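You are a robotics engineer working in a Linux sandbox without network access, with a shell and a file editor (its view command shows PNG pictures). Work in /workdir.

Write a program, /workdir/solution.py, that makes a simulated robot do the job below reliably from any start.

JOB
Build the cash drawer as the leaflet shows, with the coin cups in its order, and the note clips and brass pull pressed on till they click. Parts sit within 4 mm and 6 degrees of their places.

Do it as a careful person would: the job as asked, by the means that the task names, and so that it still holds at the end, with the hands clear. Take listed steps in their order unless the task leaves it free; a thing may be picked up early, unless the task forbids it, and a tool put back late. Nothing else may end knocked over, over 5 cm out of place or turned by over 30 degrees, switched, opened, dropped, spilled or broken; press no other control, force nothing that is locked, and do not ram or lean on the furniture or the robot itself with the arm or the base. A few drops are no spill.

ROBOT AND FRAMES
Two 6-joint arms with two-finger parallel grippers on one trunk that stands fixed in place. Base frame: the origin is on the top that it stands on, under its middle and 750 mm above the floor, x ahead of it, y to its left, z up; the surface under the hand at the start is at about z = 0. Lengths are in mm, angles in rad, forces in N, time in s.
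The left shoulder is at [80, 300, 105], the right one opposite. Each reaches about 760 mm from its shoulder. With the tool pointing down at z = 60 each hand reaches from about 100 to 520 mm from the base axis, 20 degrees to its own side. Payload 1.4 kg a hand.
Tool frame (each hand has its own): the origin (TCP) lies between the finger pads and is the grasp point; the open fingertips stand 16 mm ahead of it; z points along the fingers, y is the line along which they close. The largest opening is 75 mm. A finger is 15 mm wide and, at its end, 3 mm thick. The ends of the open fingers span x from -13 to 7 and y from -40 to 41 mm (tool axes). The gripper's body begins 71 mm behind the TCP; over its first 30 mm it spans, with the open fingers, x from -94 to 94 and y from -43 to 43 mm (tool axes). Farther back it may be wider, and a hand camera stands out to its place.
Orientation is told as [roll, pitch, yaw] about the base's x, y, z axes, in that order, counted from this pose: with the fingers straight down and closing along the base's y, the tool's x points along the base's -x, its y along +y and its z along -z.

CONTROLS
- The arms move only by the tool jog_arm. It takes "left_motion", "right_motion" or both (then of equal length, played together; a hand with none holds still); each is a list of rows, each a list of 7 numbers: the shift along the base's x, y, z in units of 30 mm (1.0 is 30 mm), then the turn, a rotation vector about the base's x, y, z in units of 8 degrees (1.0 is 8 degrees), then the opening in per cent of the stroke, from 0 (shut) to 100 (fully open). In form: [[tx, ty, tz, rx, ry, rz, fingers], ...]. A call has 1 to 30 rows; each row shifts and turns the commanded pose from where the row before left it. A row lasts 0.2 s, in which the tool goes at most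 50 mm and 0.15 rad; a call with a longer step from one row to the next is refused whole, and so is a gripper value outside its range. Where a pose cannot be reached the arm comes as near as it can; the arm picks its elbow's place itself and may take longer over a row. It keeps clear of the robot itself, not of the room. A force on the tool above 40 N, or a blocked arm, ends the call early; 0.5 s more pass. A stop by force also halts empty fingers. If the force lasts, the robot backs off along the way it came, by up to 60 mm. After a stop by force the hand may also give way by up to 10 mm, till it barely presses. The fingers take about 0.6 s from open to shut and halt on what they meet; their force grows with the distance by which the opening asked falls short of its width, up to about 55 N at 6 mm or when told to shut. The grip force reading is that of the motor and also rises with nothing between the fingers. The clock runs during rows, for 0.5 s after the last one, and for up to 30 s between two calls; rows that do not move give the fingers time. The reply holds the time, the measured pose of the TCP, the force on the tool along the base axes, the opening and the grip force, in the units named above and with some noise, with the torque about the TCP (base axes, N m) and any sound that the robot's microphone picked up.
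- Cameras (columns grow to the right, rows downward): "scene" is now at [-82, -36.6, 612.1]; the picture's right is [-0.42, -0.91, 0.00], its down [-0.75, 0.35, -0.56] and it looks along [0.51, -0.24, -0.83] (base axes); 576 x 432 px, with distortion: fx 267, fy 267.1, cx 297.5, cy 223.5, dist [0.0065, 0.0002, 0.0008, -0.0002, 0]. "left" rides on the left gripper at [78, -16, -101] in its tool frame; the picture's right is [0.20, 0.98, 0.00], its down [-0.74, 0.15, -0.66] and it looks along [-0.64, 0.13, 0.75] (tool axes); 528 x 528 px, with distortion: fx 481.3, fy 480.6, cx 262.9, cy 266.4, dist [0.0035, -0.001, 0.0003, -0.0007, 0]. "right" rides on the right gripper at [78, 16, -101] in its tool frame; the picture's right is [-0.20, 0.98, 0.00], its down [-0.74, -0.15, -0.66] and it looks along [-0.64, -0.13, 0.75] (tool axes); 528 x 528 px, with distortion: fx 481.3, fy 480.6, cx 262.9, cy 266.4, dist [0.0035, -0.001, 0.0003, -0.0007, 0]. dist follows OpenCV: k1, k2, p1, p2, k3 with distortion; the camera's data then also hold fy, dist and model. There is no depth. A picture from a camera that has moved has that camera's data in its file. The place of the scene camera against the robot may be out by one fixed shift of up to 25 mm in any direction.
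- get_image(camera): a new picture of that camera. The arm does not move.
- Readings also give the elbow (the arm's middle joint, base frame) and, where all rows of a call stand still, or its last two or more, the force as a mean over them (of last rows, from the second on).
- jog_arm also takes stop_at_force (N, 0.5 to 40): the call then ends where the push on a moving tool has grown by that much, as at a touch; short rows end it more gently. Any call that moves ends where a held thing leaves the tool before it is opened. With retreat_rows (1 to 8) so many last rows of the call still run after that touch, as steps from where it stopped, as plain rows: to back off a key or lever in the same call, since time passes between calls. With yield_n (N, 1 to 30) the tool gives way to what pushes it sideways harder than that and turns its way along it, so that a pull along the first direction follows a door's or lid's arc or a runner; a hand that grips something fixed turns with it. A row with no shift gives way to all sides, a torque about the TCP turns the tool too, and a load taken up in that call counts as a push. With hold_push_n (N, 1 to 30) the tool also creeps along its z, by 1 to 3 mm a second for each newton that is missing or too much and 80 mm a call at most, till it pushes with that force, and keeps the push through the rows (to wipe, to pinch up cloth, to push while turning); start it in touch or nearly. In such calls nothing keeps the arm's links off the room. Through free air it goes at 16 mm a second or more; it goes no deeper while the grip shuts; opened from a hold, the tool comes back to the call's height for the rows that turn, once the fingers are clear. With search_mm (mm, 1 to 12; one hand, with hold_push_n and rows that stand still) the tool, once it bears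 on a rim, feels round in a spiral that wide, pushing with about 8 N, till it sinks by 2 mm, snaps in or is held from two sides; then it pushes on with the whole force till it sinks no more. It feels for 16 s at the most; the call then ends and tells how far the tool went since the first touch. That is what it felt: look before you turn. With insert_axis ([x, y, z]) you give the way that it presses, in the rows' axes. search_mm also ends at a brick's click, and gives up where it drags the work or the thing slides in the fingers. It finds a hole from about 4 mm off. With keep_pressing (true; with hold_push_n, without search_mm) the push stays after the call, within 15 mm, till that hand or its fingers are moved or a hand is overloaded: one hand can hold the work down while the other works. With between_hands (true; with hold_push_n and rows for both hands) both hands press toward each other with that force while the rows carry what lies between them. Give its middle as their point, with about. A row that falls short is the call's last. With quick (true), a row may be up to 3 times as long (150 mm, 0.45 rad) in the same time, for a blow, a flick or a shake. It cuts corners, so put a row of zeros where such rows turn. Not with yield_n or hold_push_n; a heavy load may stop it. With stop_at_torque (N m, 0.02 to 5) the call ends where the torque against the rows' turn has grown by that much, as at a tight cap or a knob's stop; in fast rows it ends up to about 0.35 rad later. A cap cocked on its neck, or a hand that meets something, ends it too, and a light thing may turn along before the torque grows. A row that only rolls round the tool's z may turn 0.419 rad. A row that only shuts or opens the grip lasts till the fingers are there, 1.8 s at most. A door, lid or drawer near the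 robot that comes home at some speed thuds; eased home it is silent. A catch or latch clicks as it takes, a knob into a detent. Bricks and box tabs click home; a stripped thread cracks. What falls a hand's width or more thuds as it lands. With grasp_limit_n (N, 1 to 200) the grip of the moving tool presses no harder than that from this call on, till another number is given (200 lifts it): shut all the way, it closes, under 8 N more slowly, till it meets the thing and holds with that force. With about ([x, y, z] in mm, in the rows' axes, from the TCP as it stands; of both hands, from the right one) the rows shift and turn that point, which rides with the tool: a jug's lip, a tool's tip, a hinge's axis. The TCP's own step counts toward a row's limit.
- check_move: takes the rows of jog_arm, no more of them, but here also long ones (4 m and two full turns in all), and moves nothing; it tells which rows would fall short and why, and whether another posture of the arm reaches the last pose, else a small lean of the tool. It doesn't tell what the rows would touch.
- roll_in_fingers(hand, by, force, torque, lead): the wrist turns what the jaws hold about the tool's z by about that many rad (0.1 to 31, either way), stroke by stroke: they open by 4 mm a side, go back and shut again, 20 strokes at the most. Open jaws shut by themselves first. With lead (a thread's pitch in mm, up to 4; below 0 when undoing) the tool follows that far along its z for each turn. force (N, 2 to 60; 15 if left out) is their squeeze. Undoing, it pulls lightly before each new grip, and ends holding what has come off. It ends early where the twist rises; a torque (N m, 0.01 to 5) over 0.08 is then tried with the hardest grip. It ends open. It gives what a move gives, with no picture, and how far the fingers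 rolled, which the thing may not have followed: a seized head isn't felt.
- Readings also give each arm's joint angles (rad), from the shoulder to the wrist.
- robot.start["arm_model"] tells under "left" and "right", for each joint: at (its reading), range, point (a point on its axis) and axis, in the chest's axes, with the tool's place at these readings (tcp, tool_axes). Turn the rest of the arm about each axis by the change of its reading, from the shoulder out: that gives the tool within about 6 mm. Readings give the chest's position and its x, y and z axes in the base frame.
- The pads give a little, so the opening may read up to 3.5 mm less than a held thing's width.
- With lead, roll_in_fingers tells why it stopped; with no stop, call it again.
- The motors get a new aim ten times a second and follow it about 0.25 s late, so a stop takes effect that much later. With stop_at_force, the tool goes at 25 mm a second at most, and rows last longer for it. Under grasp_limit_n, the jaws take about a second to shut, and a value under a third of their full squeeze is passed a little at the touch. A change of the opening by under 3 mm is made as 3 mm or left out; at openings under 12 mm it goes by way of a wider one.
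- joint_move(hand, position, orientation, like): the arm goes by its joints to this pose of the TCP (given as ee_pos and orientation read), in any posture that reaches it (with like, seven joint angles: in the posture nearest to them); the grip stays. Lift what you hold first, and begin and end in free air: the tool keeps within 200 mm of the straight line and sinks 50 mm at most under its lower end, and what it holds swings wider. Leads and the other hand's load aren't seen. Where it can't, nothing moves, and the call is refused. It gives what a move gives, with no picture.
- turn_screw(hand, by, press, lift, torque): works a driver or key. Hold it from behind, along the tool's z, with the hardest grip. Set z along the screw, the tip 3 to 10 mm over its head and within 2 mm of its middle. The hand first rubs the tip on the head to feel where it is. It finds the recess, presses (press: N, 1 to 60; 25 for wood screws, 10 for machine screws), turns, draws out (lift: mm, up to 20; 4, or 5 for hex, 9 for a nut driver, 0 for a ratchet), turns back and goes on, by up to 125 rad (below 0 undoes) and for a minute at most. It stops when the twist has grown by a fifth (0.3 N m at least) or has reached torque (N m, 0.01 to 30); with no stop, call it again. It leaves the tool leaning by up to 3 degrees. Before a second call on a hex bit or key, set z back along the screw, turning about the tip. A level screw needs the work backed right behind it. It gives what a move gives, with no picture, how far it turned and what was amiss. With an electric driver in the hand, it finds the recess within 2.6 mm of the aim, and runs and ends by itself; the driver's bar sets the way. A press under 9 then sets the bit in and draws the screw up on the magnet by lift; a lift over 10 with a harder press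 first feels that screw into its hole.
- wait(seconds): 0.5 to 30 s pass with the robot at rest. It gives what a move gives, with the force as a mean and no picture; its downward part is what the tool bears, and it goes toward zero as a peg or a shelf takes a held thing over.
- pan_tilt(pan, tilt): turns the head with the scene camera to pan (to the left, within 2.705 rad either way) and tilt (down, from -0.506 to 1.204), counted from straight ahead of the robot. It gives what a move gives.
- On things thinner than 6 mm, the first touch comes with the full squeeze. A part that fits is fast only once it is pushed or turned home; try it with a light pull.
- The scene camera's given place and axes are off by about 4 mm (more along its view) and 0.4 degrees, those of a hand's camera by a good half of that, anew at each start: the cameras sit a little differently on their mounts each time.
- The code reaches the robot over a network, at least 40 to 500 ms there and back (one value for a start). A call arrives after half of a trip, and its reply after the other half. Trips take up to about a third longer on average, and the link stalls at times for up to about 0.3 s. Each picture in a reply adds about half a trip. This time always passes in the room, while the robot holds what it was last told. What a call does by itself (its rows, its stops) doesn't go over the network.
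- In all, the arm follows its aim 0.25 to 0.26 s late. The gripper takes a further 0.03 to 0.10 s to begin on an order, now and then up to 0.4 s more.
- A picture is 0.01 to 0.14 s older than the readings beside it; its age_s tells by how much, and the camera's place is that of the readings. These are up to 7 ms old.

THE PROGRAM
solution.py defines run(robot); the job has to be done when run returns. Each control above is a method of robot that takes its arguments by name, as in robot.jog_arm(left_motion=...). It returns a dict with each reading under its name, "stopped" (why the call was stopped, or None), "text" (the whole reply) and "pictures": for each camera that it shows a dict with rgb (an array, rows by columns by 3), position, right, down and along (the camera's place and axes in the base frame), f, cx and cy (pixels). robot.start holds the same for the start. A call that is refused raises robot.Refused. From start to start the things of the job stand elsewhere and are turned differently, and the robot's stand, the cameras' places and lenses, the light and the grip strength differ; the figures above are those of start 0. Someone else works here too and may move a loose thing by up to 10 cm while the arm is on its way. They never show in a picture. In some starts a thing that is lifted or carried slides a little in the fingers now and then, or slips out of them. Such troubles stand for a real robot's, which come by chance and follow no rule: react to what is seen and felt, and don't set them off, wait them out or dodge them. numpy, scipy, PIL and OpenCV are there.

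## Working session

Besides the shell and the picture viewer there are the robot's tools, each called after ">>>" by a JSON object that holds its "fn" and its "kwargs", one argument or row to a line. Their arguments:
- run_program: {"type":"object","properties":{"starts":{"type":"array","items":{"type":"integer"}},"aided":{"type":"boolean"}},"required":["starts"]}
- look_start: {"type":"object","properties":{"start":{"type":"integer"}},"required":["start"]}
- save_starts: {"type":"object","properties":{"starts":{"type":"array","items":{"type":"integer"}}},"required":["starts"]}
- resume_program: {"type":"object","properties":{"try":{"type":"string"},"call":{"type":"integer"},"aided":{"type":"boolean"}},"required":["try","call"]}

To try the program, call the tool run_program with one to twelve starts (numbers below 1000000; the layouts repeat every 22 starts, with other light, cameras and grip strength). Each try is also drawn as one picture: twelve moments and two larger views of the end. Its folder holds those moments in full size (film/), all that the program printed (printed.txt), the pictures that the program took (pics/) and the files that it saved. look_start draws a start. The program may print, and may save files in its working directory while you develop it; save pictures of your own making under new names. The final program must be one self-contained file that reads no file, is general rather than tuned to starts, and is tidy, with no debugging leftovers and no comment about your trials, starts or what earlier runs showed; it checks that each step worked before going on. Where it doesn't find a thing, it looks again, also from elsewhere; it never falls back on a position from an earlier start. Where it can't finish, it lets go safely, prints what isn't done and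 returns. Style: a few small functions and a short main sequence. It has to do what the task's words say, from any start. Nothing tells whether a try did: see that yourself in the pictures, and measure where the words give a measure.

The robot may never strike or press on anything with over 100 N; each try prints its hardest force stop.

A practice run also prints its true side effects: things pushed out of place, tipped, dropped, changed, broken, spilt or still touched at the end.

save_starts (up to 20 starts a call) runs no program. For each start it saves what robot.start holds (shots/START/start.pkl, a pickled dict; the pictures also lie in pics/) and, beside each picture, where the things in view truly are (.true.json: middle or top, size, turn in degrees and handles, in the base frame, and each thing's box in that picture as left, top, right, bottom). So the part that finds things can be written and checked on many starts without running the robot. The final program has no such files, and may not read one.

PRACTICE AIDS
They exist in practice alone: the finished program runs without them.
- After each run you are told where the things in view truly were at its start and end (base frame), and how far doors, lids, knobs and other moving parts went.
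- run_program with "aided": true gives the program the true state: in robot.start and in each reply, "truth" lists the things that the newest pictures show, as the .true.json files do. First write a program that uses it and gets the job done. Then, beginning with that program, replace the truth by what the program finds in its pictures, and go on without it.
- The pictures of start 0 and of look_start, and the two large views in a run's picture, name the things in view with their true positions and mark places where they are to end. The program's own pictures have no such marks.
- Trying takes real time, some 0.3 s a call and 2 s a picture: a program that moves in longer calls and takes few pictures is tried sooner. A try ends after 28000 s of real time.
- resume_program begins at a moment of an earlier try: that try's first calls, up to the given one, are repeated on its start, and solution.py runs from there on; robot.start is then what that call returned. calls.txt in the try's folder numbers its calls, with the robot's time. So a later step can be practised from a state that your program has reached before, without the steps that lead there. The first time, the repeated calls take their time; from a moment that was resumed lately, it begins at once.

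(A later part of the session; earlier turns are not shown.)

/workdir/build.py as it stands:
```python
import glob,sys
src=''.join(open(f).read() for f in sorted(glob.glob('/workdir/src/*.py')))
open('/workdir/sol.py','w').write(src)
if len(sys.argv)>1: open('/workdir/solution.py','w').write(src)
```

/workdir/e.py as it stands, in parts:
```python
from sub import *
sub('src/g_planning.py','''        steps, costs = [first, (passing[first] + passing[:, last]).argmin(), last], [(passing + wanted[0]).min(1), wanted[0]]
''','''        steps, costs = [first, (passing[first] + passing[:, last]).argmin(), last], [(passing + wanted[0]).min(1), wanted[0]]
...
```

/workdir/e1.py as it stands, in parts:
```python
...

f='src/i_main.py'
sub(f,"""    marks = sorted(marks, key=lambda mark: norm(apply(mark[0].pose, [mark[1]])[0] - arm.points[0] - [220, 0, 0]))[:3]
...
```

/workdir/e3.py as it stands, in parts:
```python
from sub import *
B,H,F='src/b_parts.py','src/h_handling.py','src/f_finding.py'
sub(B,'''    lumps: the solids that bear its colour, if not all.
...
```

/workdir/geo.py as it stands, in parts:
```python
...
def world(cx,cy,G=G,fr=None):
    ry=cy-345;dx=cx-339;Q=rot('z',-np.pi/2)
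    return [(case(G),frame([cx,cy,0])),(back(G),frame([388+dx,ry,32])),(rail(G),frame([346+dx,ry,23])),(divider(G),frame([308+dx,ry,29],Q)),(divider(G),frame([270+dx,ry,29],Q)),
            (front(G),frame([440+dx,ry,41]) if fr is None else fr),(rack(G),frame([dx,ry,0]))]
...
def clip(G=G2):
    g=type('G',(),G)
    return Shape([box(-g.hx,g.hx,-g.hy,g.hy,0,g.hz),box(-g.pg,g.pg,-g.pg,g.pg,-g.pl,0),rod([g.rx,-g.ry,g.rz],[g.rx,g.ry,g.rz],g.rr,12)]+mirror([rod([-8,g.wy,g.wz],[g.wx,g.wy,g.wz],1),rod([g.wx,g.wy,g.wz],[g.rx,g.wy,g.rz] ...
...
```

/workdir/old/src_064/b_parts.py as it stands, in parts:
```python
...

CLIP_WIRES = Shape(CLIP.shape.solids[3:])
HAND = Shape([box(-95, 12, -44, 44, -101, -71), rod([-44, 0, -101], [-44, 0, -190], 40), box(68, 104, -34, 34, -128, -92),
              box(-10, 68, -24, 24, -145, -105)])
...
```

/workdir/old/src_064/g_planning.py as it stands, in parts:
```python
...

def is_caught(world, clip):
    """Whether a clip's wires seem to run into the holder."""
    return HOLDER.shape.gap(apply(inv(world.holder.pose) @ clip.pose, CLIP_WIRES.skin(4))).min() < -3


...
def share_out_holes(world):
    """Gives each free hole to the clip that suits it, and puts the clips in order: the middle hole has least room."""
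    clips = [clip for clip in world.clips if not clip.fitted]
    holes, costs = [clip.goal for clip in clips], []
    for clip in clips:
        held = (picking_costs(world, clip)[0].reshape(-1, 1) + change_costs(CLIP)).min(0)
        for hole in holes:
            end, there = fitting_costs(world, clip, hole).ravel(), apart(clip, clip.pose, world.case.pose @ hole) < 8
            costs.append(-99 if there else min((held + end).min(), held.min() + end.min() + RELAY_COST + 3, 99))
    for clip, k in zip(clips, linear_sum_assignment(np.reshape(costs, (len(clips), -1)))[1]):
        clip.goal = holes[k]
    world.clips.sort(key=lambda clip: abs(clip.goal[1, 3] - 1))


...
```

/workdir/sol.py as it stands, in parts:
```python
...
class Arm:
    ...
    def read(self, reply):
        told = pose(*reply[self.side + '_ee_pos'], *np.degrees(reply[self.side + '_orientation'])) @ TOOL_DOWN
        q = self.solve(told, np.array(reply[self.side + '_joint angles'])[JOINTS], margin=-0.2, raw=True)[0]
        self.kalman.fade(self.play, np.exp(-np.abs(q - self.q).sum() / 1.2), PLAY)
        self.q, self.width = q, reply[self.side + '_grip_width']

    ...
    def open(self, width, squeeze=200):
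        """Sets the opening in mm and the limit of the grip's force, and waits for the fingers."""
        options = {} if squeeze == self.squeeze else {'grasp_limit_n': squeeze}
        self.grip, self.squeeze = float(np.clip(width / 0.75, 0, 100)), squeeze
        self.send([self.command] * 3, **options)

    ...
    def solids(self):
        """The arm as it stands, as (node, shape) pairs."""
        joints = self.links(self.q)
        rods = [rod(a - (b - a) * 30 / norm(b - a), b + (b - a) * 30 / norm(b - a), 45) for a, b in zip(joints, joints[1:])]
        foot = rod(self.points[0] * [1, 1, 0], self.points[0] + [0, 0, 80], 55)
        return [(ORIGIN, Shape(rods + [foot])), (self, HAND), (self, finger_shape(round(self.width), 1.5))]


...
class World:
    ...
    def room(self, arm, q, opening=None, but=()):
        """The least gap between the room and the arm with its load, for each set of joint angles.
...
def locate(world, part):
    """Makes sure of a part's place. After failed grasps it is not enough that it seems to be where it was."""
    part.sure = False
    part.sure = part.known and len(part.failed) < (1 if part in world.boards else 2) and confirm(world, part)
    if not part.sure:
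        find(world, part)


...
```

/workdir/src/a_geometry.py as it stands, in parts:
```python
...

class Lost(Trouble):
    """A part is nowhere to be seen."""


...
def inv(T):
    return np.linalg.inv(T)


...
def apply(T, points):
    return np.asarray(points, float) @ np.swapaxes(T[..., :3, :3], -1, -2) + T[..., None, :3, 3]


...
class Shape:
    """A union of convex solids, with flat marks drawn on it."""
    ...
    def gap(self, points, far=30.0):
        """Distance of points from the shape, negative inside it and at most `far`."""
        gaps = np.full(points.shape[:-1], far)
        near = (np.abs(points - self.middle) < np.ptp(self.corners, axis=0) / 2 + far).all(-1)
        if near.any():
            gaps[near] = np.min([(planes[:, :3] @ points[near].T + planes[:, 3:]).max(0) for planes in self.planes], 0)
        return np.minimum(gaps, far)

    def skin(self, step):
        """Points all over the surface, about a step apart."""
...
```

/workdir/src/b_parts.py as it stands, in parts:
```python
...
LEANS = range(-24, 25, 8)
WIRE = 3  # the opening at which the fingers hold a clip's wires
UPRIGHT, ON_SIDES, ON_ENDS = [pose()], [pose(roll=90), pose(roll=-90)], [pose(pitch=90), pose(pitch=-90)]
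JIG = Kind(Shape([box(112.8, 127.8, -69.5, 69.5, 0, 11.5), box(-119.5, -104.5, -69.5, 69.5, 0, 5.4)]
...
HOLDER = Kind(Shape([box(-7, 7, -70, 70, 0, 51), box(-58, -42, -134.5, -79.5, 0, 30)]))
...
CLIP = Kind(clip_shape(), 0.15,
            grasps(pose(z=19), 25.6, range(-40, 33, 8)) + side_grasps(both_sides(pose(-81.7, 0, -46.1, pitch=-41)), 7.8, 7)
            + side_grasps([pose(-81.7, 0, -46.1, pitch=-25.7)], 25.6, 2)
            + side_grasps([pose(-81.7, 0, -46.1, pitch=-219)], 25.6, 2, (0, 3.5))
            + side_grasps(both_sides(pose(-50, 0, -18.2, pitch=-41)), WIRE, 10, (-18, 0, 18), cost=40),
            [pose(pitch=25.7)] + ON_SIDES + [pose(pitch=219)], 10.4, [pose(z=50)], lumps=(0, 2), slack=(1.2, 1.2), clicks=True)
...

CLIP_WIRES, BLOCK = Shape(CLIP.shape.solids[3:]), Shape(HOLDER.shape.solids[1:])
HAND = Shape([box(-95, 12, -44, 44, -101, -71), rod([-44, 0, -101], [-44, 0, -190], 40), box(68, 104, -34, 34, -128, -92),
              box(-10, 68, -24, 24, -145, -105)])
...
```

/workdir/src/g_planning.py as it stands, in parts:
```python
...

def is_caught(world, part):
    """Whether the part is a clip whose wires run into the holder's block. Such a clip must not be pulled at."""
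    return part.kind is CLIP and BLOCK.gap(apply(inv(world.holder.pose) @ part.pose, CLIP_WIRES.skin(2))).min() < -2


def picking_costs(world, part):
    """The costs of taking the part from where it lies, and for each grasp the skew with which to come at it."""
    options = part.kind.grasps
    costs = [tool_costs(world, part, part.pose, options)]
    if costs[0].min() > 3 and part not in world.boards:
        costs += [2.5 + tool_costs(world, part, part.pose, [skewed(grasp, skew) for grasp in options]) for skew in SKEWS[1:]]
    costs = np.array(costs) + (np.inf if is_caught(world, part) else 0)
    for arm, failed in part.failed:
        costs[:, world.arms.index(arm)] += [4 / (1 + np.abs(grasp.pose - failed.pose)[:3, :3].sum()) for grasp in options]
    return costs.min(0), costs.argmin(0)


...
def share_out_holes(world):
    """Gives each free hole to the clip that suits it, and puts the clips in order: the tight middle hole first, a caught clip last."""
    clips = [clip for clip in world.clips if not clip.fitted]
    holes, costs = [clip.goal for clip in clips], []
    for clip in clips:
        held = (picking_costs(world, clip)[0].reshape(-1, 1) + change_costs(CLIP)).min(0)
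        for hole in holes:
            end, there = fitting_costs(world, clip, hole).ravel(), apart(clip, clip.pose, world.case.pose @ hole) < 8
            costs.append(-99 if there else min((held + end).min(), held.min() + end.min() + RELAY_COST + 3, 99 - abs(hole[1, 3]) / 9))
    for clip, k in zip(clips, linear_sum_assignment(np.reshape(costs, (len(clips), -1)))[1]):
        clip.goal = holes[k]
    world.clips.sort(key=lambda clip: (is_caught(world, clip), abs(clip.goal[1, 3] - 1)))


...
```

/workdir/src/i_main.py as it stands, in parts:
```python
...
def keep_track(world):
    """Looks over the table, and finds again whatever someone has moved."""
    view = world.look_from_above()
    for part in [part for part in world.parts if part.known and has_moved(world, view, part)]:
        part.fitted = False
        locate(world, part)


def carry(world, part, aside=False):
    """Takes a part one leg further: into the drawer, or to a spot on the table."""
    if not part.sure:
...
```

>>> {"fn": "run_program", "kwargs": {
  "starts": [2,24,46,68,90,112,134,156,178,200]
}}

```text
start 2: the program ran to its end; ended at 177 s after 58 calls; force stops 0; side effects: none; picture: runs/066_start2/film.png
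truly, at the start (base frame, mm): notched cross rail middle [296.0, -510.0, 23.0], turned -90.0 degrees; drawer divider middle [220.0, -510.0, 29.0], turned -90.0 degrees; drawer divider middle [258.0, -510.0, 29.0], turned -90.0 degrees; grooved back board middle [338.0, -510.0, 32.0], turned -90.0 degrees; oak drawer front middle [390.0, -510.0, 41.0], turned -90.0 degrees; coin cup middle [114.0, 41.0, 27.0], turned 51.0 degrees; coin cup middle [181.0, 185.0, 27.0], turned 17.0 degrees; coin cup middle [-13.0, 106.0, 27.0], turned -19.0 degrees; coin cup middle [69.0, -122.0, 27.0], turned -69.0 degrees; coin cup middle [282.0, 151.0, 27.0], turned -31.0 degrees; coin cup middle [240.0, 68.0, 27.0], turned -87.0 degrees; note clip middle [376.0, 200.0, 34.0], turned -90.0 degrees; note clip middle [376.0, 150.0, 34.0], turned -90.0 degrees; note clip middle [349.0, 34.0, 13.0], turned 72.0 degrees; brass edge pull middle [287.0, 258.0, 9.0], turned 177.0 degrees; yellow plug middle [290.0, 330.0, 7.0], turned -93.0 degrees
truly, at the end (base frame, mm): notched cross rail middle [296.0, -510.0, 23.0], turned -90.0 degrees; drawer divider middle [220.0, -510.0, 29.0], turned -90.0 degrees; drawer divider middle [258.0, -510.0, 29.0], turned -90.0 degrees; grooved back board middle [338.0, -510.0, 32.0], turned -90.0 degrees; oak drawer front middle [390.0, -510.0, 41.0], turned -90.0 degrees; coin cup middle [114.0, 41.0, 27.0], turned 51.0 degrees; coin cup middle [181.0, 185.0, 27.0], turned 17.0 degrees; coin cup middle [-13.0, 106.0, 27.0], turned -19.0 degrees; coin cup middle [69.0, -122.0, 27.0], turned -69.0 degrees; coin cup middle [282.0, 151.0, 27.0], turned -31.0 degrees; coin cup middle [240.0, 68.0, 27.0], turned -87.0 degrees; note clip middle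 [376.0, 200.0, 34.0], turned -90.0 degrees; note clip middle [376.0, 150.0, 34.0], turned -90.0 degrees; note clip middle [368.0, 89.0, 8.0], turned 52.0 degrees; brass edge pull middle [287.0, 258.0, 9.0], turned 177.0 degrees; wire brush middle [560.0, 60.0, 120.0], turned -90.0 degrees
TIME UP
END t=176 calls=58 real=265 cpu=54 mem=240

start 24: the program ran to its end; ended at 181 s after 57 calls; force stops 0; side effects: none; picture: runs/066_start24/film.png
truly, at the start (base frame, mm): notched cross rail middle [296.0, -510.0, 23.0], turned -90.0 degrees; drawer divider middle [220.0, -510.0, 29.0], turned -90.0 degrees; drawer divider middle [258.0, -510.0, 29.0], turned -90.0 degrees; grooved back board middle [338.0, -510.0, 32.0], turned -90.0 degrees; oak drawer front middle [390.0, -510.0, 41.0], turned -90.0 degrees; coin cup middle [114.0, 41.0, 27.0], turned 51.0 degrees; coin cup middle [181.0, 185.0, 27.0], turned 17.0 degrees; coin cup middle [-13.0, 106.0, 27.0], turned -19.0 degrees; coin cup middle [69.0, -122.0, 27.0], turned -69.0 degrees; coin cup middle [282.0, 151.0, 27.0], turned -31.0 degrees; coin cup middle [240.0, 68.0, 27.0], turned -87.0 degrees; note clip middle [376.0, 200.0, 34.0], turned -90.0 degrees; note clip middle [376.0, 150.0, 34.0], turned -90.0 degrees; note clip middle [349.0, 34.0, 13.0], turned 72.0 degrees; brass edge pull middle [287.0, 258.0, 9.0], turned 177.0 degrees; yellow plug middle [290.0, 330.0, 7.0], turned -93.0 degrees
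truly, at the end (base frame, mm): notched cross rail middle [296.0, -510.0, 23.0], turned -90.0 degrees; drawer divider middle [220.0, -510.0, 29.0], turned -90.0 degrees; drawer divider middle [258.0, -510.0, 29.0], turned -90.0 degrees; grooved back board middle [338.0, -510.0, 32.0], turned -90.0 degrees; oak drawer front middle [390.0, -510.0, 41.0], turned -90.0 degrees; coin cup middle [114.0, 41.0, 27.0], turned 51.0 degrees; coin cup middle [181.0, 185.0, 27.0], turned 17.0 degrees; coin cup middle [-13.0, 106.0, 27.0], turned -19.0 degrees; coin cup middle [69.0, -122.0, 27.0], turned -69.0 degrees; coin cup middle [282.0, 151.0, 27.0], turned -31.0 degrees; coin cup middle [240.0, 68.0, 27.0], turned -87.0 degrees; note clip middle [376.0, 200.0, 34.0], turned -90.0 degrees; note clip middle [376.0, 150.0, 34.0], turned -90.0 degrees; note clip middle [351.0, 86.0, 13.0], turned 43.0 degrees; brass edge pull middle [287.0, 258.0, 9.0], turned 177.0 degrees; yellow plug middle [290.0, 330.0, 7.0], turned -93.0 degrees
TIME UP
END t=181 calls=57 real=272 cpu=56 mem=240

start 46: the program ran to its end; ended at 164 s after 60 calls; force stops 0; side effects: none; picture: runs/066_start46/film.png
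truly, at the start (base frame, mm): notched cross rail middle [296.0, -510.0, 23.0], turned -90.0 degrees; drawer divider middle [220.0, -510.0, 29.0], turned -90.0 degrees; drawer divider middle [258.0, -510.0, 29.0], turned -90.0 degrees; grooved back board middle [338.0, -510.0, 32.0], turned -90.0 degrees; oak drawer front middle [390.0, -510.0, 41.0], turned -90.0 degrees; coin cup middle [114.0, 41.0, 27.0], turned 51.0 degrees; coin cup middle [181.0, 185.0, 27.0], turned 17.0 degrees; coin cup middle [-13.0, 106.0, 27.0], turned -19.0 degrees; coin cup middle [69.0, -122.0, 27.0], turned -69.0 degrees; coin cup middle [282.0, 151.0, 27.0], turned -31.0 degrees; coin cup middle [240.0, 68.0, 27.0], turned -87.0 degrees; note clip middle [376.0, 200.0, 34.0], turned -90.0 degrees; note clip middle [376.0, 150.0, 34.0], turned -90.0 degrees; note clip middle [349.0, 34.0, 13.0], turned 72.0 degrees; brass edge pull middle [287.0, 258.0, 9.0], turned 177.0 degrees; yellow plug middle [290.0, 330.0, 7.0], turned -93.0 degrees
truly, at the end (base frame, mm): notched cross rail middle [296.0, -510.0, 23.0], turned -90.0 degrees; drawer divider middle [220.0, -510.0, 29.0], turned -90.0 degrees; drawer divider middle [258.0, -510.0, 29.0], turned -90.0 degrees; grooved back board middle [338.0, -510.0, 32.0], turned -90.0 degrees; oak drawer front middle [390.0, -510.0, 41.0], turned -90.0 degrees; coin cup middle [114.0, 41.0, 27.0], turned 51.0 degrees; coin cup middle [181.0, 185.0, 27.0], turned 17.0 degrees; coin cup middle [-13.0, 106.0, 27.0], turned -19.0 degrees; coin cup middle [69.0, -122.0, 27.0], turned -69.0 degrees; coin cup middle [282.0, 151.0, 27.0], turned -31.0 degrees; coin cup middle [175.0, 121.0, 27.0], turned -83.0 degrees; note clip middle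 [376.0, 200.0, 34.0], turned -90.0 degrees; note clip middle [376.0, 150.0, 34.0], turned -90.0 degrees; note clip middle [350.0, 86.0, 13.0], turned 43.0 degrees; brass edge pull middle [287.0, 258.0, 9.0], turned 177.0 degrees; wire brush middle [560.0, 60.0, 120.0], turned -90.0 degrees
TIME UP
END t=164 calls=60 real=270 cpu=55 mem=239

start 68: the program ran to its end; ended at 147 s after 55 calls; force stops 1, the hardest at 142 N; side effects: none; picture: runs/066_start68/film.png
truly, at the start (base frame, mm): notched cross rail middle [296.0, -510.0, 23.0], turned -90.0 degrees; drawer divider middle [220.0, -510.0, 29.0], turned -90.0 degrees; drawer divider middle [258.0, -510.0, 29.0], turned -90.0 degrees; grooved back board middle [338.0, -510.0, 32.0], turned -90.0 degrees; oak drawer front middle [390.0, -510.0, 41.0], turned -90.0 degrees; coin cup middle [114.0, 41.0, 27.0], turned 51.0 degrees; coin cup middle [181.0, 185.0, 27.0], turned 17.0 degrees; coin cup middle [-13.0, 106.0, 27.0], turned -19.0 degrees; coin cup middle [69.0, -122.0, 27.0], turned -69.0 degrees; coin cup middle [282.0, 151.0, 27.0], turned -31.0 degrees; coin cup middle [240.0, 68.0, 27.0], turned -87.0 degrees; note clip middle [376.0, 200.0, 34.0], turned -90.0 degrees; note clip middle [376.0, 150.0, 34.0], turned -90.0 degrees; note clip middle [349.0, 34.0, 13.0], turned 72.0 degrees; brass edge pull middle [287.0, 258.0, 9.0], turned 177.0 degrees; yellow plug middle [290.0, 330.0, 7.0], turned -93.0 degrees
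truly, at the end (base frame, mm): notched cross rail middle [296.0, -510.0, 23.0], turned -90.0 degrees; drawer divider middle [220.0, -510.0, 29.0], turned -90.0 degrees; drawer divider middle [258.0, -510.0, 29.0], turned -90.0 degrees; grooved back board middle [338.0, -510.0, 32.0], turned -90.0 degrees; oak drawer front middle [390.0, -510.0, 41.0], turned -90.0 degrees; coin cup middle [114.0, 41.0, 27.0], turned 51.0 degrees; coin cup middle [181.0, 185.0, 27.0], turned 17.0 degrees; coin cup middle [-13.0, 106.0, 27.0], turned -19.0 degrees; coin cup middle [69.0, -122.0, 27.0], turned -69.0 degrees; coin cup middle [282.0, 151.0, 27.0], turned -31.0 degrees; coin cup middle [240.0, 68.0, 27.0], turned -87.0 degrees; note clip middle [376.0, 200.0, 34.0], turned -90.0 degrees; note clip middle [376.0, 150.0, 34.0], turned -90.0 degrees; note clip middle [340.0, 53.0, 33.0], turned 90.0 degrees; brass edge pull middle [287.0, 258.0, 9.0], turned 177.0 degrees; blue lead middle [188.0, 455.0, 3.0]
Not fitted: back board, cross rail, divider, divider, oak front, red cup, green cup, blue cup, yellow cup, black cup, white cup, note clip, note clip, note clip, brass pull
END t=147 calls=55 real=209 cpu=36 mem=240

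start 90: the program ran to its end; ended at 302 s after 96 calls; force stops 0; side effects: none; picture: runs/066_start90/film.png
truly, at the start (base frame, mm): notched cross rail middle [296.0, -510.0, 23.0], turned -90.0 degrees; drawer divider middle [220.0, -510.0, 29.0], turned -90.0 degrees; drawer divider middle [258.0, -510.0, 29.0], turned -90.0 degrees; grooved back board middle [338.0, -510.0, 32.0], turned -90.0 degrees; oak drawer front middle [390.0, -510.0, 41.0], turned -90.0 degrees; coin cup middle [114.0, 41.0, 27.0], turned 51.0 degrees; coin cup middle [181.0, 185.0, 27.0], turned 17.0 degrees; coin cup middle [-13.0, 106.0, 27.0], turned -19.0 degrees; coin cup middle [69.0, -122.0, 27.0], turned -69.0 degrees; coin cup middle [282.0, 151.0, 27.0], turned -31.0 degrees; coin cup middle [240.0, 68.0, 27.0], turned -87.0 degrees; note clip middle [376.0, 200.0, 34.0], turned -90.0 degrees; note clip middle [376.0, 150.0, 34.0], turned -90.0 degrees; note clip middle [349.0, 34.0, 13.0], turned 72.0 degrees; brass edge pull middle [287.0, 258.0, 9.0], turned 177.0 degrees; yellow plug middle [290.0, 330.0, 7.0], turned -93.0 degrees
truly, at the end (base frame, mm): notched cross rail middle [296.0, -510.0, 23.0], turned -90.0 degrees; drawer divider middle [220.0, -510.0, 29.0], turned -90.0 degrees; drawer divider middle [258.0, -510.0, 29.0], turned -90.0 degrees; grooved back board middle [338.0, -510.0, 32.0], turned -90.0 degrees; oak drawer front middle [390.0, -510.0, 41.0], turned -90.0 degrees; coin cup middle [114.0, 41.0, 27.0], turned 51.0 degrees; coin cup middle [181.0, 185.0, 27.0], turned 17.0 degrees; coin cup middle [-13.0, 106.0, 27.0], turned -19.0 degrees; coin cup middle [69.0, -122.0, 27.0], turned -69.0 degrees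; coin cup middle [282.0, 151.0, 27.0], turned -31.0 degrees; coin cup middle [240.0, 68.0, 27.0], turned -87.0 degrees; note clip middle [376.0, 200.0, 34.0], turned -90.0 degrees; note clip middle [376.0, 150.0, 34.0], turned -90.0 degrees; note clip middle [340.0, 39.0, 33.0], turned 90.0 degrees; brass edge pull middle [287.0, 258.0, 9.0], turned 177.0 degrees; wire brush middle [560.0, 60.0, 120.0], turned -90.0 degrees
TIME UP
END t=302 calls=96 real=392 cpu=84 mem=240

start 112: the program ran to its end; ended at 210 s after 76 calls; force stops 0; side effects: none; picture: runs/066_start112/film.png
truly, at the start (base frame, mm): notched cross rail middle [296.0, -510.0, 23.0], turned -90.0 degrees; drawer divider middle [220.0, -510.0, 29.0], turned -90.0 degrees; drawer divider middle [258.0, -510.0, 29.0], turned -90.0 degrees; grooved back board middle [338.0, -510.0, 32.0], turned -90.0 degrees; oak drawer front middle [390.0, -510.0, 41.0], turned -90.0 degrees; coin cup middle [114.0, 41.0, 27.0], turned 51.0 degrees; coin cup middle [181.0, 185.0, 27.0], turned 17.0 degrees; coin cup middle [-13.0, 106.0, 27.0], turned -19.0 degrees; coin cup middle [69.0, -122.0, 27.0], turned -69.0 degrees; coin cup middle [282.0, 151.0, 27.0], turned -31.0 degrees; coin cup middle [240.0, 68.0, 27.0], turned -87.0 degrees; note clip middle [376.0, 200.0, 34.0], turned -90.0 degrees; note clip middle [376.0, 150.0, 34.0], turned -90.0 degrees; note clip middle [349.0, 34.0, 13.0], turned 72.0 degrees; brass edge pull middle [287.0, 258.0, 9.0], turned 177.0 degrees; yellow plug middle [290.0, 330.0, 7.0], turned -93.0 degrees
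truly, at the end (base frame, mm): notched cross rail middle [296.0, -510.0, 23.0], turned -90.0 degrees; drawer divider middle [220.0, -510.0, 29.0], turned -90.0 degrees; drawer divider middle [258.0, -510.0, 29.0], turned -90.0 degrees; grooved back board middle [338.0, -510.0, 32.0], turned -90.0 degrees; oak drawer front middle [390.0, -510.0, 41.0], turned -90.0 degrees; coin cup middle [114.0, 41.0, 27.0], turned 51.0 degrees; coin cup middle [181.0, 185.0, 27.0], turned 17.0 degrees; coin cup middle [-13.0, 106.0, 27.0], turned -19.0 degrees; coin cup middle [69.0, -122.0, 27.0], turned -69.0 degrees; coin cup middle [282.0, 151.0, 27.0], turned -31.0 degrees; coin cup middle [240.0, 68.0, 27.0], turned -87.0 degrees; note clip middle [376.0, 200.0, 34.0], turned -90.0 degrees; note clip middle [376.0, 150.0, 34.0], turned -90.0 degrees; note clip middle [391.0, 80.0, 8.0], turned 52.0 degrees; brass edge pull middle [287.0, 258.0, 9.0], turned 177.0 degrees; cash drawer case middle [289.0, -165.0, 30.0], turned -90.0 degrees
TIME UP
END t=210 calls=76 real=304 cpu=64 mem=239

start 134: the program ran to its end; ended at 138 s after 52 calls; force stops 1, the hardest at 40 N; side effects: none; picture: runs/066_start134/film.png
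truly, at the start (base frame, mm): notched cross rail middle [296.0, -510.0, 23.0], turned -90.0 degrees; drawer divider middle [220.0, -510.0, 29.0], turned -90.0 degrees; drawer divider middle [258.0, -510.0, 29.0], turned -90.0 degrees; grooved back board middle [338.0, -510.0, 32.0], turned -90.0 degrees; oak drawer front middle [390.0, -510.0, 41.0], turned -90.0 degrees; coin cup middle [114.0, 41.0, 27.0], turned 51.0 degrees; coin cup middle [181.0, 185.0, 27.0], turned 17.0 degrees; coin cup middle [-13.0, 106.0, 27.0], turned -19.0 degrees; coin cup middle [69.0, -122.0, 27.0], turned -69.0 degrees; coin cup middle [282.0, 151.0, 27.0], turned -31.0 degrees; coin cup middle [240.0, 68.0, 27.0], turned -87.0 degrees; note clip middle [376.0, 200.0, 34.0], turned -90.0 degrees; note clip middle [376.0, 150.0, 34.0], turned -90.0 degrees; note clip middle [349.0, 34.0, 13.0], turned 72.0 degrees; brass edge pull middle [287.0, 258.0, 9.0], turned 177.0 degrees; yellow plug middle [290.0, 330.0, 7.0], turned -93.0 degrees
truly, at the end (base frame, mm): notched cross rail middle [296.0, -510.0, 23.0], turned -90.0 degrees; drawer divider middle [220.0, -510.0, 29.0], turned -90.0 degrees; drawer divider middle [258.0, -510.0, 29.0], turned -90.0 degrees; grooved back board middle [338.0, -510.0, 32.0], turned -90.0 degrees; oak drawer front middle [390.0, -510.0, 41.0], turned -90.0 degrees; coin cup middle [114.0, 41.0, 27.0], turned 51.0 degrees; coin cup middle [181.0, 185.0, 27.0], turned 17.0 degrees; coin cup middle [-13.0, 106.0, 27.0], turned -19.0 degrees; coin cup middle [69.0, -122.0, 27.0], turned -69.0 degrees; coin cup middle [282.0, 151.0, 27.0], turned -31.0 degrees; coin cup middle [240.0, 68.0, 27.0], turned -87.0 degrees; note clip middle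 [376.0, 200.0, 34.0], turned -90.0 degrees; note clip middle [376.0, 150.0, 34.0], turned -90.0 degrees; note clip middle [340.0, 62.0, 8.0], turned 91.0 degrees; brass edge pull middle [287.0, 258.0, 9.0], turned 177.0 degrees; wire brush middle [560.0, 60.0, 120.0], turned -90.0 degrees
TIME UP
END t=138 calls=52 real=199 cpu=37 mem=240

start 156: the program ran to its end; ended at 154 s after 57 calls; force stops 0; side effects: none; picture: runs/066_start156/film.png
truly, at the start (base frame, mm): notched cross rail middle [296.0, -510.0, 23.0], turned -90.0 degrees; drawer divider middle [220.0, -510.0, 29.0], turned -90.0 degrees; drawer divider middle [258.0, -510.0, 29.0], turned -90.0 degrees; grooved back board middle [338.0, -510.0, 32.0], turned -90.0 degrees; oak drawer front middle [390.0, -510.0, 41.0], turned -90.0 degrees; coin cup middle [114.0, 41.0, 27.0], turned 51.0 degrees; coin cup middle [181.0, 185.0, 27.0], turned 17.0 degrees; coin cup middle [-13.0, 106.0, 27.0], turned -19.0 degrees; coin cup middle [69.0, -122.0, 27.0], turned -69.0 degrees; coin cup middle [282.0, 151.0, 27.0], turned -31.0 degrees; coin cup middle [240.0, 68.0, 27.0], turned -87.0 degrees; note clip middle [376.0, 200.0, 34.0], turned -90.0 degrees; note clip middle [376.0, 150.0, 34.0], turned -90.0 degrees; note clip middle [349.0, 34.0, 13.0], turned 72.0 degrees; brass edge pull middle [287.0, 258.0, 9.0], turned 177.0 degrees; yellow plug middle [290.0, 330.0, 7.0], turned -93.0 degrees
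truly, at the end (base frame, mm): notched cross rail middle [296.0, -510.0, 23.0], turned -90.0 degrees; drawer divider middle [220.0, -510.0, 29.0], turned -90.0 degrees; drawer divider middle [258.0, -510.0, 29.0], turned -90.0 degrees; grooved back board middle [338.0, -510.0, 32.0], turned -90.0 degrees; oak drawer front middle [390.0, -510.0, 41.0], turned -90.0 degrees; coin cup middle [114.0, 41.0, 27.0], turned 51.0 degrees; coin cup middle [181.0, 185.0, 27.0], turned 17.0 degrees; coin cup middle [-13.0, 106.0, 27.0], turned -19.0 degrees; coin cup middle [69.0, -122.0, 27.0], turned -69.0 degrees; coin cup middle [282.0, 151.0, 27.0], turned -31.0 degrees; coin cup middle [240.0, 68.0, 27.0], turned -87.0 degrees; note clip middle [376.0, 200.0, 34.0], turned -90.0 degrees; note clip middle [376.0, 150.0, 34.0], turned -90.0 degrees; note clip middle [399.0, 64.0, 14.0], turned -172.0 degrees; brass edge pull middle [287.0, 258.0, 9.0], turned 177.0 degrees; wire brush middle [560.0, 60.0, 120.0], turned -90.0 degrees
TIME UP
END t=154 calls=57 real=251 cpu=50 mem=239

start 178: the program ran to its end; ended at 186 s after 63 calls; force stops 0; side effects: none; picture: runs/066_start178/film.png
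truly, at the start (base frame, mm): notched cross rail middle [296.0, -510.0, 23.0], turned -90.0 degrees; drawer divider middle [220.0, -510.0, 29.0], turned -90.0 degrees; drawer divider middle [258.0, -510.0, 29.0], turned -90.0 degrees; grooved back board middle [338.0, -510.0, 32.0], turned -90.0 degrees; oak drawer front middle [390.0, -510.0, 41.0], turned -90.0 degrees; coin cup middle [114.0, 41.0, 27.0], turned 51.0 degrees; coin cup middle [181.0, 185.0, 27.0], turned 17.0 degrees; coin cup middle [-13.0, 106.0, 27.0], turned -19.0 degrees; coin cup middle [69.0, -122.0, 27.0], turned -69.0 degrees; coin cup middle [282.0, 151.0, 27.0], turned -31.0 degrees; coin cup middle [240.0, 68.0, 27.0], turned -87.0 degrees; note clip middle [376.0, 200.0, 34.0], turned -90.0 degrees; note clip middle [376.0, 150.0, 34.0], turned -90.0 degrees; note clip middle [349.0, 34.0, 13.0], turned 72.0 degrees; brass edge pull middle [287.0, 258.0, 9.0], turned 177.0 degrees; yellow plug middle [290.0, 330.0, 7.0], turned -93.0 degrees
truly, at the end (base frame, mm): notched cross rail middle [296.0, -510.0, 23.0], turned -90.0 degrees; drawer divider middle [220.0, -510.0, 29.0], turned -90.0 degrees; drawer divider middle [258.0, -510.0, 29.0], turned -90.0 degrees; grooved back board middle [338.0, -510.0, 32.0], turned -90.0 degrees; oak drawer front middle [390.0, -510.0, 41.0], turned -90.0 degrees; coin cup middle [114.0, 41.0, 27.0], turned 51.0 degrees; coin cup middle [181.0, 185.0, 27.0], turned 17.0 degrees; coin cup middle [-13.0, 106.0, 27.0], turned -19.0 degrees; coin cup middle [69.0, -122.0, 27.0], turned -69.0 degrees; coin cup middle [282.0, 151.0, 27.0], turned -31.0 degrees; coin cup middle [240.0, 68.0, 27.0], turned -87.0 degrees; note clip middle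 [376.0, 200.0, 34.0], turned -90.0 degrees; note clip middle [377.0, 152.0, 34.0], turned -92.0 degrees; note clip middle [367.0, 101.0, 13.0], turned 17.0 degrees; brass edge pull middle [287.0, 258.0, 9.0], turned 177.0 degrees; wire brush middle [560.0, 60.0, 120.0], turned -90.0 degrees
TIME UP
END t=186 calls=63 real=278 cpu=60 mem=240

start 200: the program ran to its end; ended at 159 s after 56 calls; force stops 1, the hardest at 100 N; side effects: none; picture: runs/066_start200/film.png
truly, at the start (base frame, mm): notched cross rail middle [296.0, -510.0, 23.0], turned -90.0 degrees; drawer divider middle [220.0, -510.0, 29.0], turned -90.0 degrees; drawer divider middle [258.0, -510.0, 29.0], turned -90.0 degrees; grooved back board middle [338.0, -510.0, 32.0], turned -90.0 degrees; oak drawer front middle [390.0, -510.0, 41.0], turned -90.0 degrees; coin cup middle [114.0, 41.0, 27.0], turned 51.0 degrees; coin cup middle [181.0, 185.0, 27.0], turned 17.0 degrees; coin cup middle [-13.0, 106.0, 27.0], turned -19.0 degrees; coin cup middle [69.0, -122.0, 27.0], turned -69.0 degrees; coin cup middle [282.0, 151.0, 27.0], turned -31.0 degrees; coin cup middle [240.0, 68.0, 27.0], turned -87.0 degrees; note clip middle [376.0, 200.0, 34.0], turned -90.0 degrees; note clip middle [376.0, 150.0, 34.0], turned -90.0 degrees; note clip middle [349.0, 34.0, 13.0], turned 72.0 degrees; brass edge pull middle [287.0, 258.0, 9.0], turned 177.0 degrees; yellow plug middle [290.0, 330.0, 7.0], turned -93.0 degrees
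truly, at the end (base frame, mm): notched cross rail middle [296.0, -510.0, 23.0], turned -90.0 degrees; drawer divider middle [220.0, -510.0, 29.0], turned -90.0 degrees; drawer divider middle [258.0, -510.0, 29.0], turned -90.0 degrees; grooved back board middle [338.0, -510.0, 32.0], turned -90.0 degrees; oak drawer front middle [390.0, -510.0, 41.0], turned -90.0 degrees; coin cup middle [114.0, 41.0, 27.0], turned 51.0 degrees; coin cup middle [181.0, 185.0, 27.0], turned 17.0 degrees; coin cup middle [-13.0, 106.0, 27.0], turned -19.0 degrees; coin cup middle [69.0, -122.0, 27.0], turned -69.0 degrees; coin cup middle [282.0, 151.0, 27.0], turned -31.0 degrees; coin cup middle [240.0, 68.0, 27.0], turned -87.0 degrees; note clip middle [376.0, 200.0, 34.0], turned -90.0 degrees; note clip middle [376.0, 150.0, 34.0], turned -90.0 degrees; note clip middle [341.0, 62.0, 8.0], turned 91.0 degrees; brass edge pull middle [287.0, 258.0, 9.0], turned 177.0 degrees; wire brush middle [560.0, 60.0, 120.0], turned -90.0 degrees
TIME UP
END t=159 calls=56 real=247 cpu=49 mem=242
```

```bash
cd /workdir; for d in runs/066_start*; do echo "== $d"; grep -h "^CLIP\|^STROKE\|TROUBLE\|RESULT\|stopped in row.*hand): the f\|heard\|Error\|^Stopped\|  AT.*-71" $d/log.txt | grep -v "^TROUBLE" | sed -n '/^CLIP/,$p' | sed 's/stops so far.*stopped in/in/; s/([a-z]* hand): the force on the tool passed its limit//; s/(the readings.*//; s/want \[[^]]*\]//' | cut -c1-110; done
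```

```text
== runs/066_start112
CLIP OFFSET=42 (-25.4 -129.7 12.6 | -90.11 0.09 -40.33) gap -8.0 [37]
STROKE left (-92.0 -127.8 26.1 | 180.00 0.00 180.00) (-92.0 -71.0 26.1 | 180.00 0.00 180.00)
  AT [44]  is (-92.4 -72.2 23.6 | -179.67 -0.20 179.70) F [ 4.8 -5.6 -0.5]
  AT [48]  is (-93.2 -71.3 81.3 | -179.83 -0.50 179.73) F [ 0.  -0.8 -2.9]
CLIP OFFSET=42 (29.5 -82.2 19.9 | -179.92 -39.10 2.52) gap -4.1 [57]
STROKE left (-26.4 -109.3 17.7 | 180.00 30.00 180.00) (-26.4 -71.0 17.7 | 180.00 30.00 180.00)
  AT [63]  is (-26.8 -82.4 22.7 | -177.23 30.42 -179.48) F [ 3.9 -7.1  1.5]
CLIP OFFSET=42 (7.4 -95.1 19.5 | 179.95 -39.17 -38.01) gap 6.8 [76]
RESULT OFFSET=42 free pick cost [3.68 8.22] [63 66]
== runs/066_start134
CLIP OFFSET=17 (-25.4 -129.6 12.6 | -90.08 0.04 -40.32) gap -8.0 [37]
STROKE left (-67.0 -123.1 26.9 | 180.00 15.00 90.00) (-67.0 -71.0 26.9 | 180.00 15.00 90.00)
   [44] heard: thud / in row 25  at 40 N 
  AT [44]  is (-65.6 -98.1 32.9 | 179.52 15.92 89.33) F [-1.6  1.   0.6]
CLIP OFFSET=17 (-33.3 -116.2 -5.2 | -91.29 -9.86 -37.94) gap -0.9 [52]
RESULT OFFSET=17 free pick cost [inf inf] [0 0]
== runs/066_start156
CLIP OFFSET=42 (-25.4 -129.6 12.6 | -90.16 0.13 -40.37) gap -8.0 [37]
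STROKE left (-92.0 -127.7 26.2 | -180.00 0.00 -180.00) (-92.0 -71.0 26.2 | -180.00 0.00 -180.00)
  AT [44]  is (-91.6 -72.0 23.9 | 179.93 -0.03 179.70) F [ 5.2 -5.3 -0.1]
  AT [48]  is (-93.4 -71.3 80.8 | 179.62 -0.49 179.62) F [ 0.  -0.3 -4.1]
CLIP OFFSET=42 (-12.1 -126.9 7.9 | -30.38 26.50 -96.54) gap 15.2 [57]
RESULT OFFSET=42 free pick cost [inf inf] [0 0]
== runs/066_start178
CLIP OFFSET=17 (-25.4 -130.0 12.7 | -90.03 0.06 -40.57) gap -7.9 [41]
STROKE left (-67.0 -123.3 27.1 | 180.00 15.00 90.00) (-67.0 -71.0 27.1 | 180.00 15.00 90.00)
  AT [50]  is (-67.9 -72.6 24.4 | -179.48 15.16 89.88) F [ 4.  -4.3  0.7]
CLIP OFFSET=17 (-22.5 -82.8 12.8 | -90.01 0.01 -75.17) gap 19.6 [63]
RESULT OFFSET=17 free pick cost [ 0.13 39.01] [24 81]
== runs/066_start2
CLIP OFFSET=17 (-25.5 -129.3 12.8 | -90.07 0.03 -40.39) gap -8.0 [39]
STROKE left (-67.0 -122.8 27.1 | 180.00 15.00 90.00) (-67.0 -71.0 27.1 | 180.00 15.00 90.00)
  AT [45]  is (-67.1 -70.5 26.0 | -179.74 15.10 90.16) F [ 5.2 -4.1  0.4]
CLIP OFFSET=17 (-14.1 -85.7 19.8 | -179.94 -39.06 -37.65) gap 2.6 [58]
RESULT OFFSET=17 free pick cost [3.09 7.97] [59 66]
== runs/066_start200
CLIP OFFSET=42 (-25.3 -129.7 12.6 | -90.16 0.10 -40.37) gap -7.9 [37]
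STROKE left (-92.0 -127.8 26.1 | 180.00 0.00 180.00) (-92.0 -71.0 26.1 | 180.00 0.00 180.00)
   [44] in row 2  at 100 N 
  AT [44]  is (-93.9 -101.3 31.4 | 179.26 3.52 177.60) F [ 2.1 -0.8 -1.1]
CLIP OFFSET=42 (-33.1 -88.4 19.2 | -173.27 -36.45 -2.98) gap -1.5 [56]
RESULT OFFSET=42 free pick cost [1.92 1.92] [65 65]
== runs/066_start24
CLIP OFFSET=42 (-25.6 -129.9 12.6 | -90.08 0.00 -40.38) gap -7.9 [38]
STROKE left (-92.0 -127.9 26.0 | -180.00 0.00 -180.00) (-92.0 -71.0 26.0 | -180.00 0.00 -180.00)
  AT [44]  is (-93.3 -73.1 23.6 | -179.71 -0.57 179.56) F [ 5.4 -5.2 -0.2]
CLIP OFFSET=42 (-25.7 -82.9 12.7 | -90.04 -0.09 -48.66) gap 12.9 [57]
RESULT OFFSET=42 free pick cost [0.31 0.32] [24 25]
== runs/066_start46
CLIP OFFSET=17 (-25.4 -129.4 12.7 | -89.97 -0.01 -40.43) gap -8.0 [39]
STROKE left (-67.0 -122.8 27.0 | 180.00 15.00 90.00) (-67.0 -71.0 27.0 | 180.00 15.00 90.00)
   [46] heard: thud
  AT [47]  is (-68.4 -74.1 22.6 | -179.10 15.62 90.20) F [ 5.2 -5.6  0.4]
CLIP OFFSET=17 (-27.3 -82.7 12.7 | -90.09 0.02 -49.38) gap 12.3 [60]
RESULT OFFSET=17 free pick cost [0.21 0.25] [24 25]
== runs/066_start68
CLIP OFFSET=42 (-25.4 -129.7 12.6 | -90.11 0.10 -40.35) gap -7.9 [37]
STROKE left (-92.0 -127.8 26.1 | -180.00 0.00 -180.00) (-92.0 -71.0 26.1 | -180.00 0.00 -180.00)
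   [44] in row 9  at 142 N 
  AT [44]  is (-2.6 -110.1 131.1 | -162.40 21.26 -172.04) F [ 2.6 -0.8 -2. ]
Stopped: the left arm was held back
== runs/066_start90
CLIP OFFSET=17 (-25.5 -129.7 12.6 | -90.15 0.13 -40.47) gap -8.0 [37]
STROKE left (-67.0 -123.1 27.0 | 180.00 15.00 90.00) (-67.0 -71.0 27.0 | 180.00 15.00 90.00)
  AT [44]  is (-66.6 -73.5 25.0 | -179.81 15.35 90.10) F [ 4.7 -4.5  0.3]
  AT [48]  is (-71.1 -58.3 80.5 | -178.29 15.13 90.32) F [-2.2 -1.4 -3.4]
CLIP OFFSET=17 (29.5 -96.9 20.1 | -179.90 -39.07 0.84) gap -4.3 [59]
STROKE left (-67.0 -119.8 17.9 | 180.00 15.00 90.00) (-67.0 -71.0 17.9 | 180.00 15.00 90.00)
  AT [69]  is (-65.7 -79.6 21.8 | 179.50 17.31 89.58) F [ 2.8 -4.1  0.5]
CLIP OFFSET=17 (-119.1 -116.8 45.1 | 2.62 1.43 174.83) gap -7.8 [86]
STROKE left (-71.4 -147.9 37.2 | 180.00 15.00 180.00) (-71.4 -71.0 37.2 | 180.00 15.00 180.00)
RESULT OFFSET=17 caught pick cost [inf inf] [0 0]
```

```bash
cd /workdir; rm -f hook.py; cp -r src old/src_066_push; cp old/src_064/*.py src/; python - <<'E'
p='src/a_geometry.py'; s=open(p).read()
s=s.replace('''class Lost(Trouble):
    """A part is nowhere to be seen."""''','''class Lost(Trouble):
    """A part is not to be had: it is nowhere to be seen, or stuck fast."""''')
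open(p,'w').write(s)
p='src/b_parts.py'; s=open(p).read()
s=s.replace("CLIP_WIRES = Shape(CLIP.shape.solids[3:])\n","CLIP_WIRES, BLOCK = Shape(CLIP.shape.solids[3:]), Shape(HOLDER.shape.solids[1:])\n")
s=s.replace("WIRE = 3  # the opening at which the fingers hold a clip's wires\n","").replace("pitch=-41)), WIRE, 10,","pitch=-41)), 3, 10,")
open(p,'w').write(s)
p='src/g_planning.py'; s=open(p).read()
s=s.replace('''def is_caught(world, clip):
    """Whether a clip's wires seem to run into the holder."""
    return HOLDER.shape.gap(apply(inv(world.holder.pose) @ clip.pose, CLIP_WIRES.skin(4))).min() < -3
''','''def is_caught(world, part):
    """Whether the part is a clip whose wires run into the holder's block. Working it loose may take more force than is allowed."""
    return part.kind is CLIP and BLOCK.gap(apply(inv(world.holder.pose) @ part.pose, CLIP_WIRES.skin(2))).min() < -3
''')
s=s.replace('''    costs = np.array(costs)
    if part.kind is CLIP and is_caught(world, part):  # a grip on the wires would not give way
        costs[..., [grasp.width == WIRE for grasp in options]] = np.inf
''','''    costs = np.array(costs) + (np.inf if is_caught(world, part) else 0)
''')
s=s.replace('''    """Gives each free hole to the clip that suits it, and puts the clips in order: the middle hole has least room."""''','''    """Gives each free hole to the clip that suits it, and puts the clips in order: the tight middle hole first, a caught clip last."""''')
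s=s.replace("world.clips.sort(key=lambda clip: abs(clip.goal[1, 3] - 1))","world.clips.sort(key=lambda clip: (is_caught(world, clip), abs(clip.goal[1, 3] - 1)))")
open(p,'w').write(s)
p='src/i_main.py'; s=open(p).read()
s=s.replace('''        locate(world, part)
    try:
        leg = next_leg''','''        locate(world, part)
    if is_caught(world, part):
        raise Lost('it is caught in the block, and is not to be forced')
    try:
        leg = next_leg''')
open(p,'w').write(s)
E
python build.py; python -c "import dev; print('ok')"; grep -n "WIRE\b" src/*.py; diff -r old/src_064 src | grep -c '^>'; for s in 462 471; do grep -B4 "fingers shut to 27" runs/064_start$s/log.txt | grep -v "^  fit" | cut -c1-150; grep -A12 "fingers shut to 27" runs/064_start$s/log.txt | grep "LOCATED\|LEG" | cut -c1-150; done; grep -h "^LEG note clip" runs/06[34]_start*/log.txt | grep -v "skew 0" | cut -c1-120
```

```text
ok
11
   over [545] 
note clip: the fingers shut to 27.8 mm
LOCATED note clip [560] (466.4 98.3 50.6 | 0.01 -0.49 -0.10)
LEG note clip  left grasp 6 w25 c0.0 tilt 16 skew 0 -> (240.0 55.0 10.0 | -0.00 25.70 -49.22) 8s
   over [587] 
note clip: the fingers shut to 27.6 mm
LOCATED note clip [600] (467.8 97.6 50.8 | -0.29 -0.48 0.42)
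LEG note clip  left grasp 6 w25 c0.0 tilt 16 skew 0 -> (215.0 100.0 10.0 | 0.00 25.70 -20.01) 5s
LEG note clip  right grasp 0 w25 c0.0 tilt 40 skew 6 -> home tilt 40 6s
LEG note clip  right grasp 0 w25 c0.0 tilt 40 skew 6 -> home tilt 40 5s
LEG note clip  right grasp 0 w25 c0.0 tilt 41 skew 8 -> home tilt 40 11s
LEG note clip  left grasp 17 w25 c0.0 tilt 34 skew 8 -> (165.0 125.0 10.0 | 0.00 25.70 174.27) 29s
LEG note clip  left grasp 24 w7 c0.0 tilt 22 skew 5 -> PASS home tilt 90 4s
LEG note clip  left grasp 47 w25 c0.0 tilt 67 skew 3 -> (265.0 125.0 10.0 | 0.00 25.70 -176.21) 11s
LEG note clip  right grasp 0 w25 c0.0 tilt 40 skew 8 -> home tilt 40 10s
LEG note clip  right grasp 0 w25 c0.0 tilt 41 skew 8 -> home tilt 40 9s
```

```bash
cd /workdir; for s in 462 463 464 472; do echo "== $s"; grep -v "^  fit\|^  weigh\|stops so far: [0-9]*\(, the hardest at [0-9]* N\)\?$" runs/064_start$s/log.txt | awk '/^LEG/{leg=$0; buf=""} {if(!/^LEG/) buf=buf "\n" $0} /does not get to it/{print leg; print buf}' | grep -v '^$' | cut -c1-210 | uniq | head -24; done
```

```text
== 462
LEG brass pull  left grasp 30 w23 c0.4 tilt 0 skew 6 -> (190.0 130.0 16.3 | 0.00 0.00 -120.46) 12s
   over [718] 
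brass pull: the hand does not get to it
== 463
LEG green cup  left grasp 0 w3 c0.0 tilt 25 skew 0 -> (280.0 45.0 0.0 | 0.00 0.00 -122.32) 6s
   over [622] 
   [624] left hand out of reach, approached as far as the arm can: row 4 (row 4: the arm would meet the robot's body; short by 4.0 mm and 0.0 rad)
   [625] left hand out of reach, approached as far as the arm can: row 1 (row 1: the arm would meet the robot's body; short by 5.0 mm and 0.017 rad)
   [626] left hand out of reach, approached as far as the arm can: row 1 (row 1: the arm would meet the robot's body; short by 4.0 mm and 0.0 rad)
   [627] left hand out of reach, approached as far as the arm can: row 1 (row 1: the arm would meet the robot's body; short by 4.0 mm and 0.0 rad)
green cup: the hand does not get to it
LEG green cup  left grasp 0 w3 c0.0 tilt 25 skew 0 -> (270.0 55.0 0.0 | 0.00 0.00 -130.84) 5s
   over [643] 
   [645] left hand out of reach, approached as far as the arm can: row 4 (row 4: the arm would meet the robot's body; short by 6.0 mm and 0.0 rad)
   [646] left hand out of reach, approached as far as the arm can: row 1 (row 1: the arm would meet the robot's body; short by 4.0 mm and 0.017 rad)
   [647] left hand out of reach, approached as far as the arm can: row 1 (row 1: the arm would meet the robot's body; short by 5.0 mm and 0.0 rad)
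   [648] left hand out of reach, approached as far as the arm can: row 1 (row 1: the arm would meet the robot's body; short by 4.0 mm and 0.0 rad)
green cup: the hand does not get to it
LEG green cup  left grasp 28 w43 c4.0 tilt 0 skew 8 -> (270.0 50.0 0.0 | 0.00 0.00 -126.16) 4s
   over [664] 
   [668] left hand out of reach, approached as far as the arm can: row 3 (row 3: the arm would meet the robot's body; short by 8.0 mm and 0.0 rad)
   [669] left hand out of reach, approached as far as the arm can: row 1 (row 1: the arm would meet the robot's body; short by 9.0 mm and 0.017 rad)
   [670] left hand out of reach, approached as far as the arm can: row 1 (row 1: the arm would meet the robot's body; short by 9.0 mm and 0.017 rad)
   [671] left hand out of reach, approached as far as the arm can: row 1 (row 1: the arm would meet the robot's body; short by 8.0 mm and 0.017 rad)
green cup: the hand does not get to it
== 464
LEG brass pull  left grasp 34 w23 c0.4 tilt 0 skew 0 -> (220.0 80.0 16.3 | 0.00 0.00 -23.09) 7s
   over [1002] 
brass pull: the hand does not get to it
== 472
LEG red cup  right grasp 6 w3 c0.0 tilt 0 skew 8 -> home tilt 0 1s
   over [511] 
red cup: the hand does not get to it
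LEG red cup  right grasp 6 w3 c0.0 tilt 0 skew 8 -> home tilt 0 3s
   over [534] 
red cup: the hand does not get to it
```

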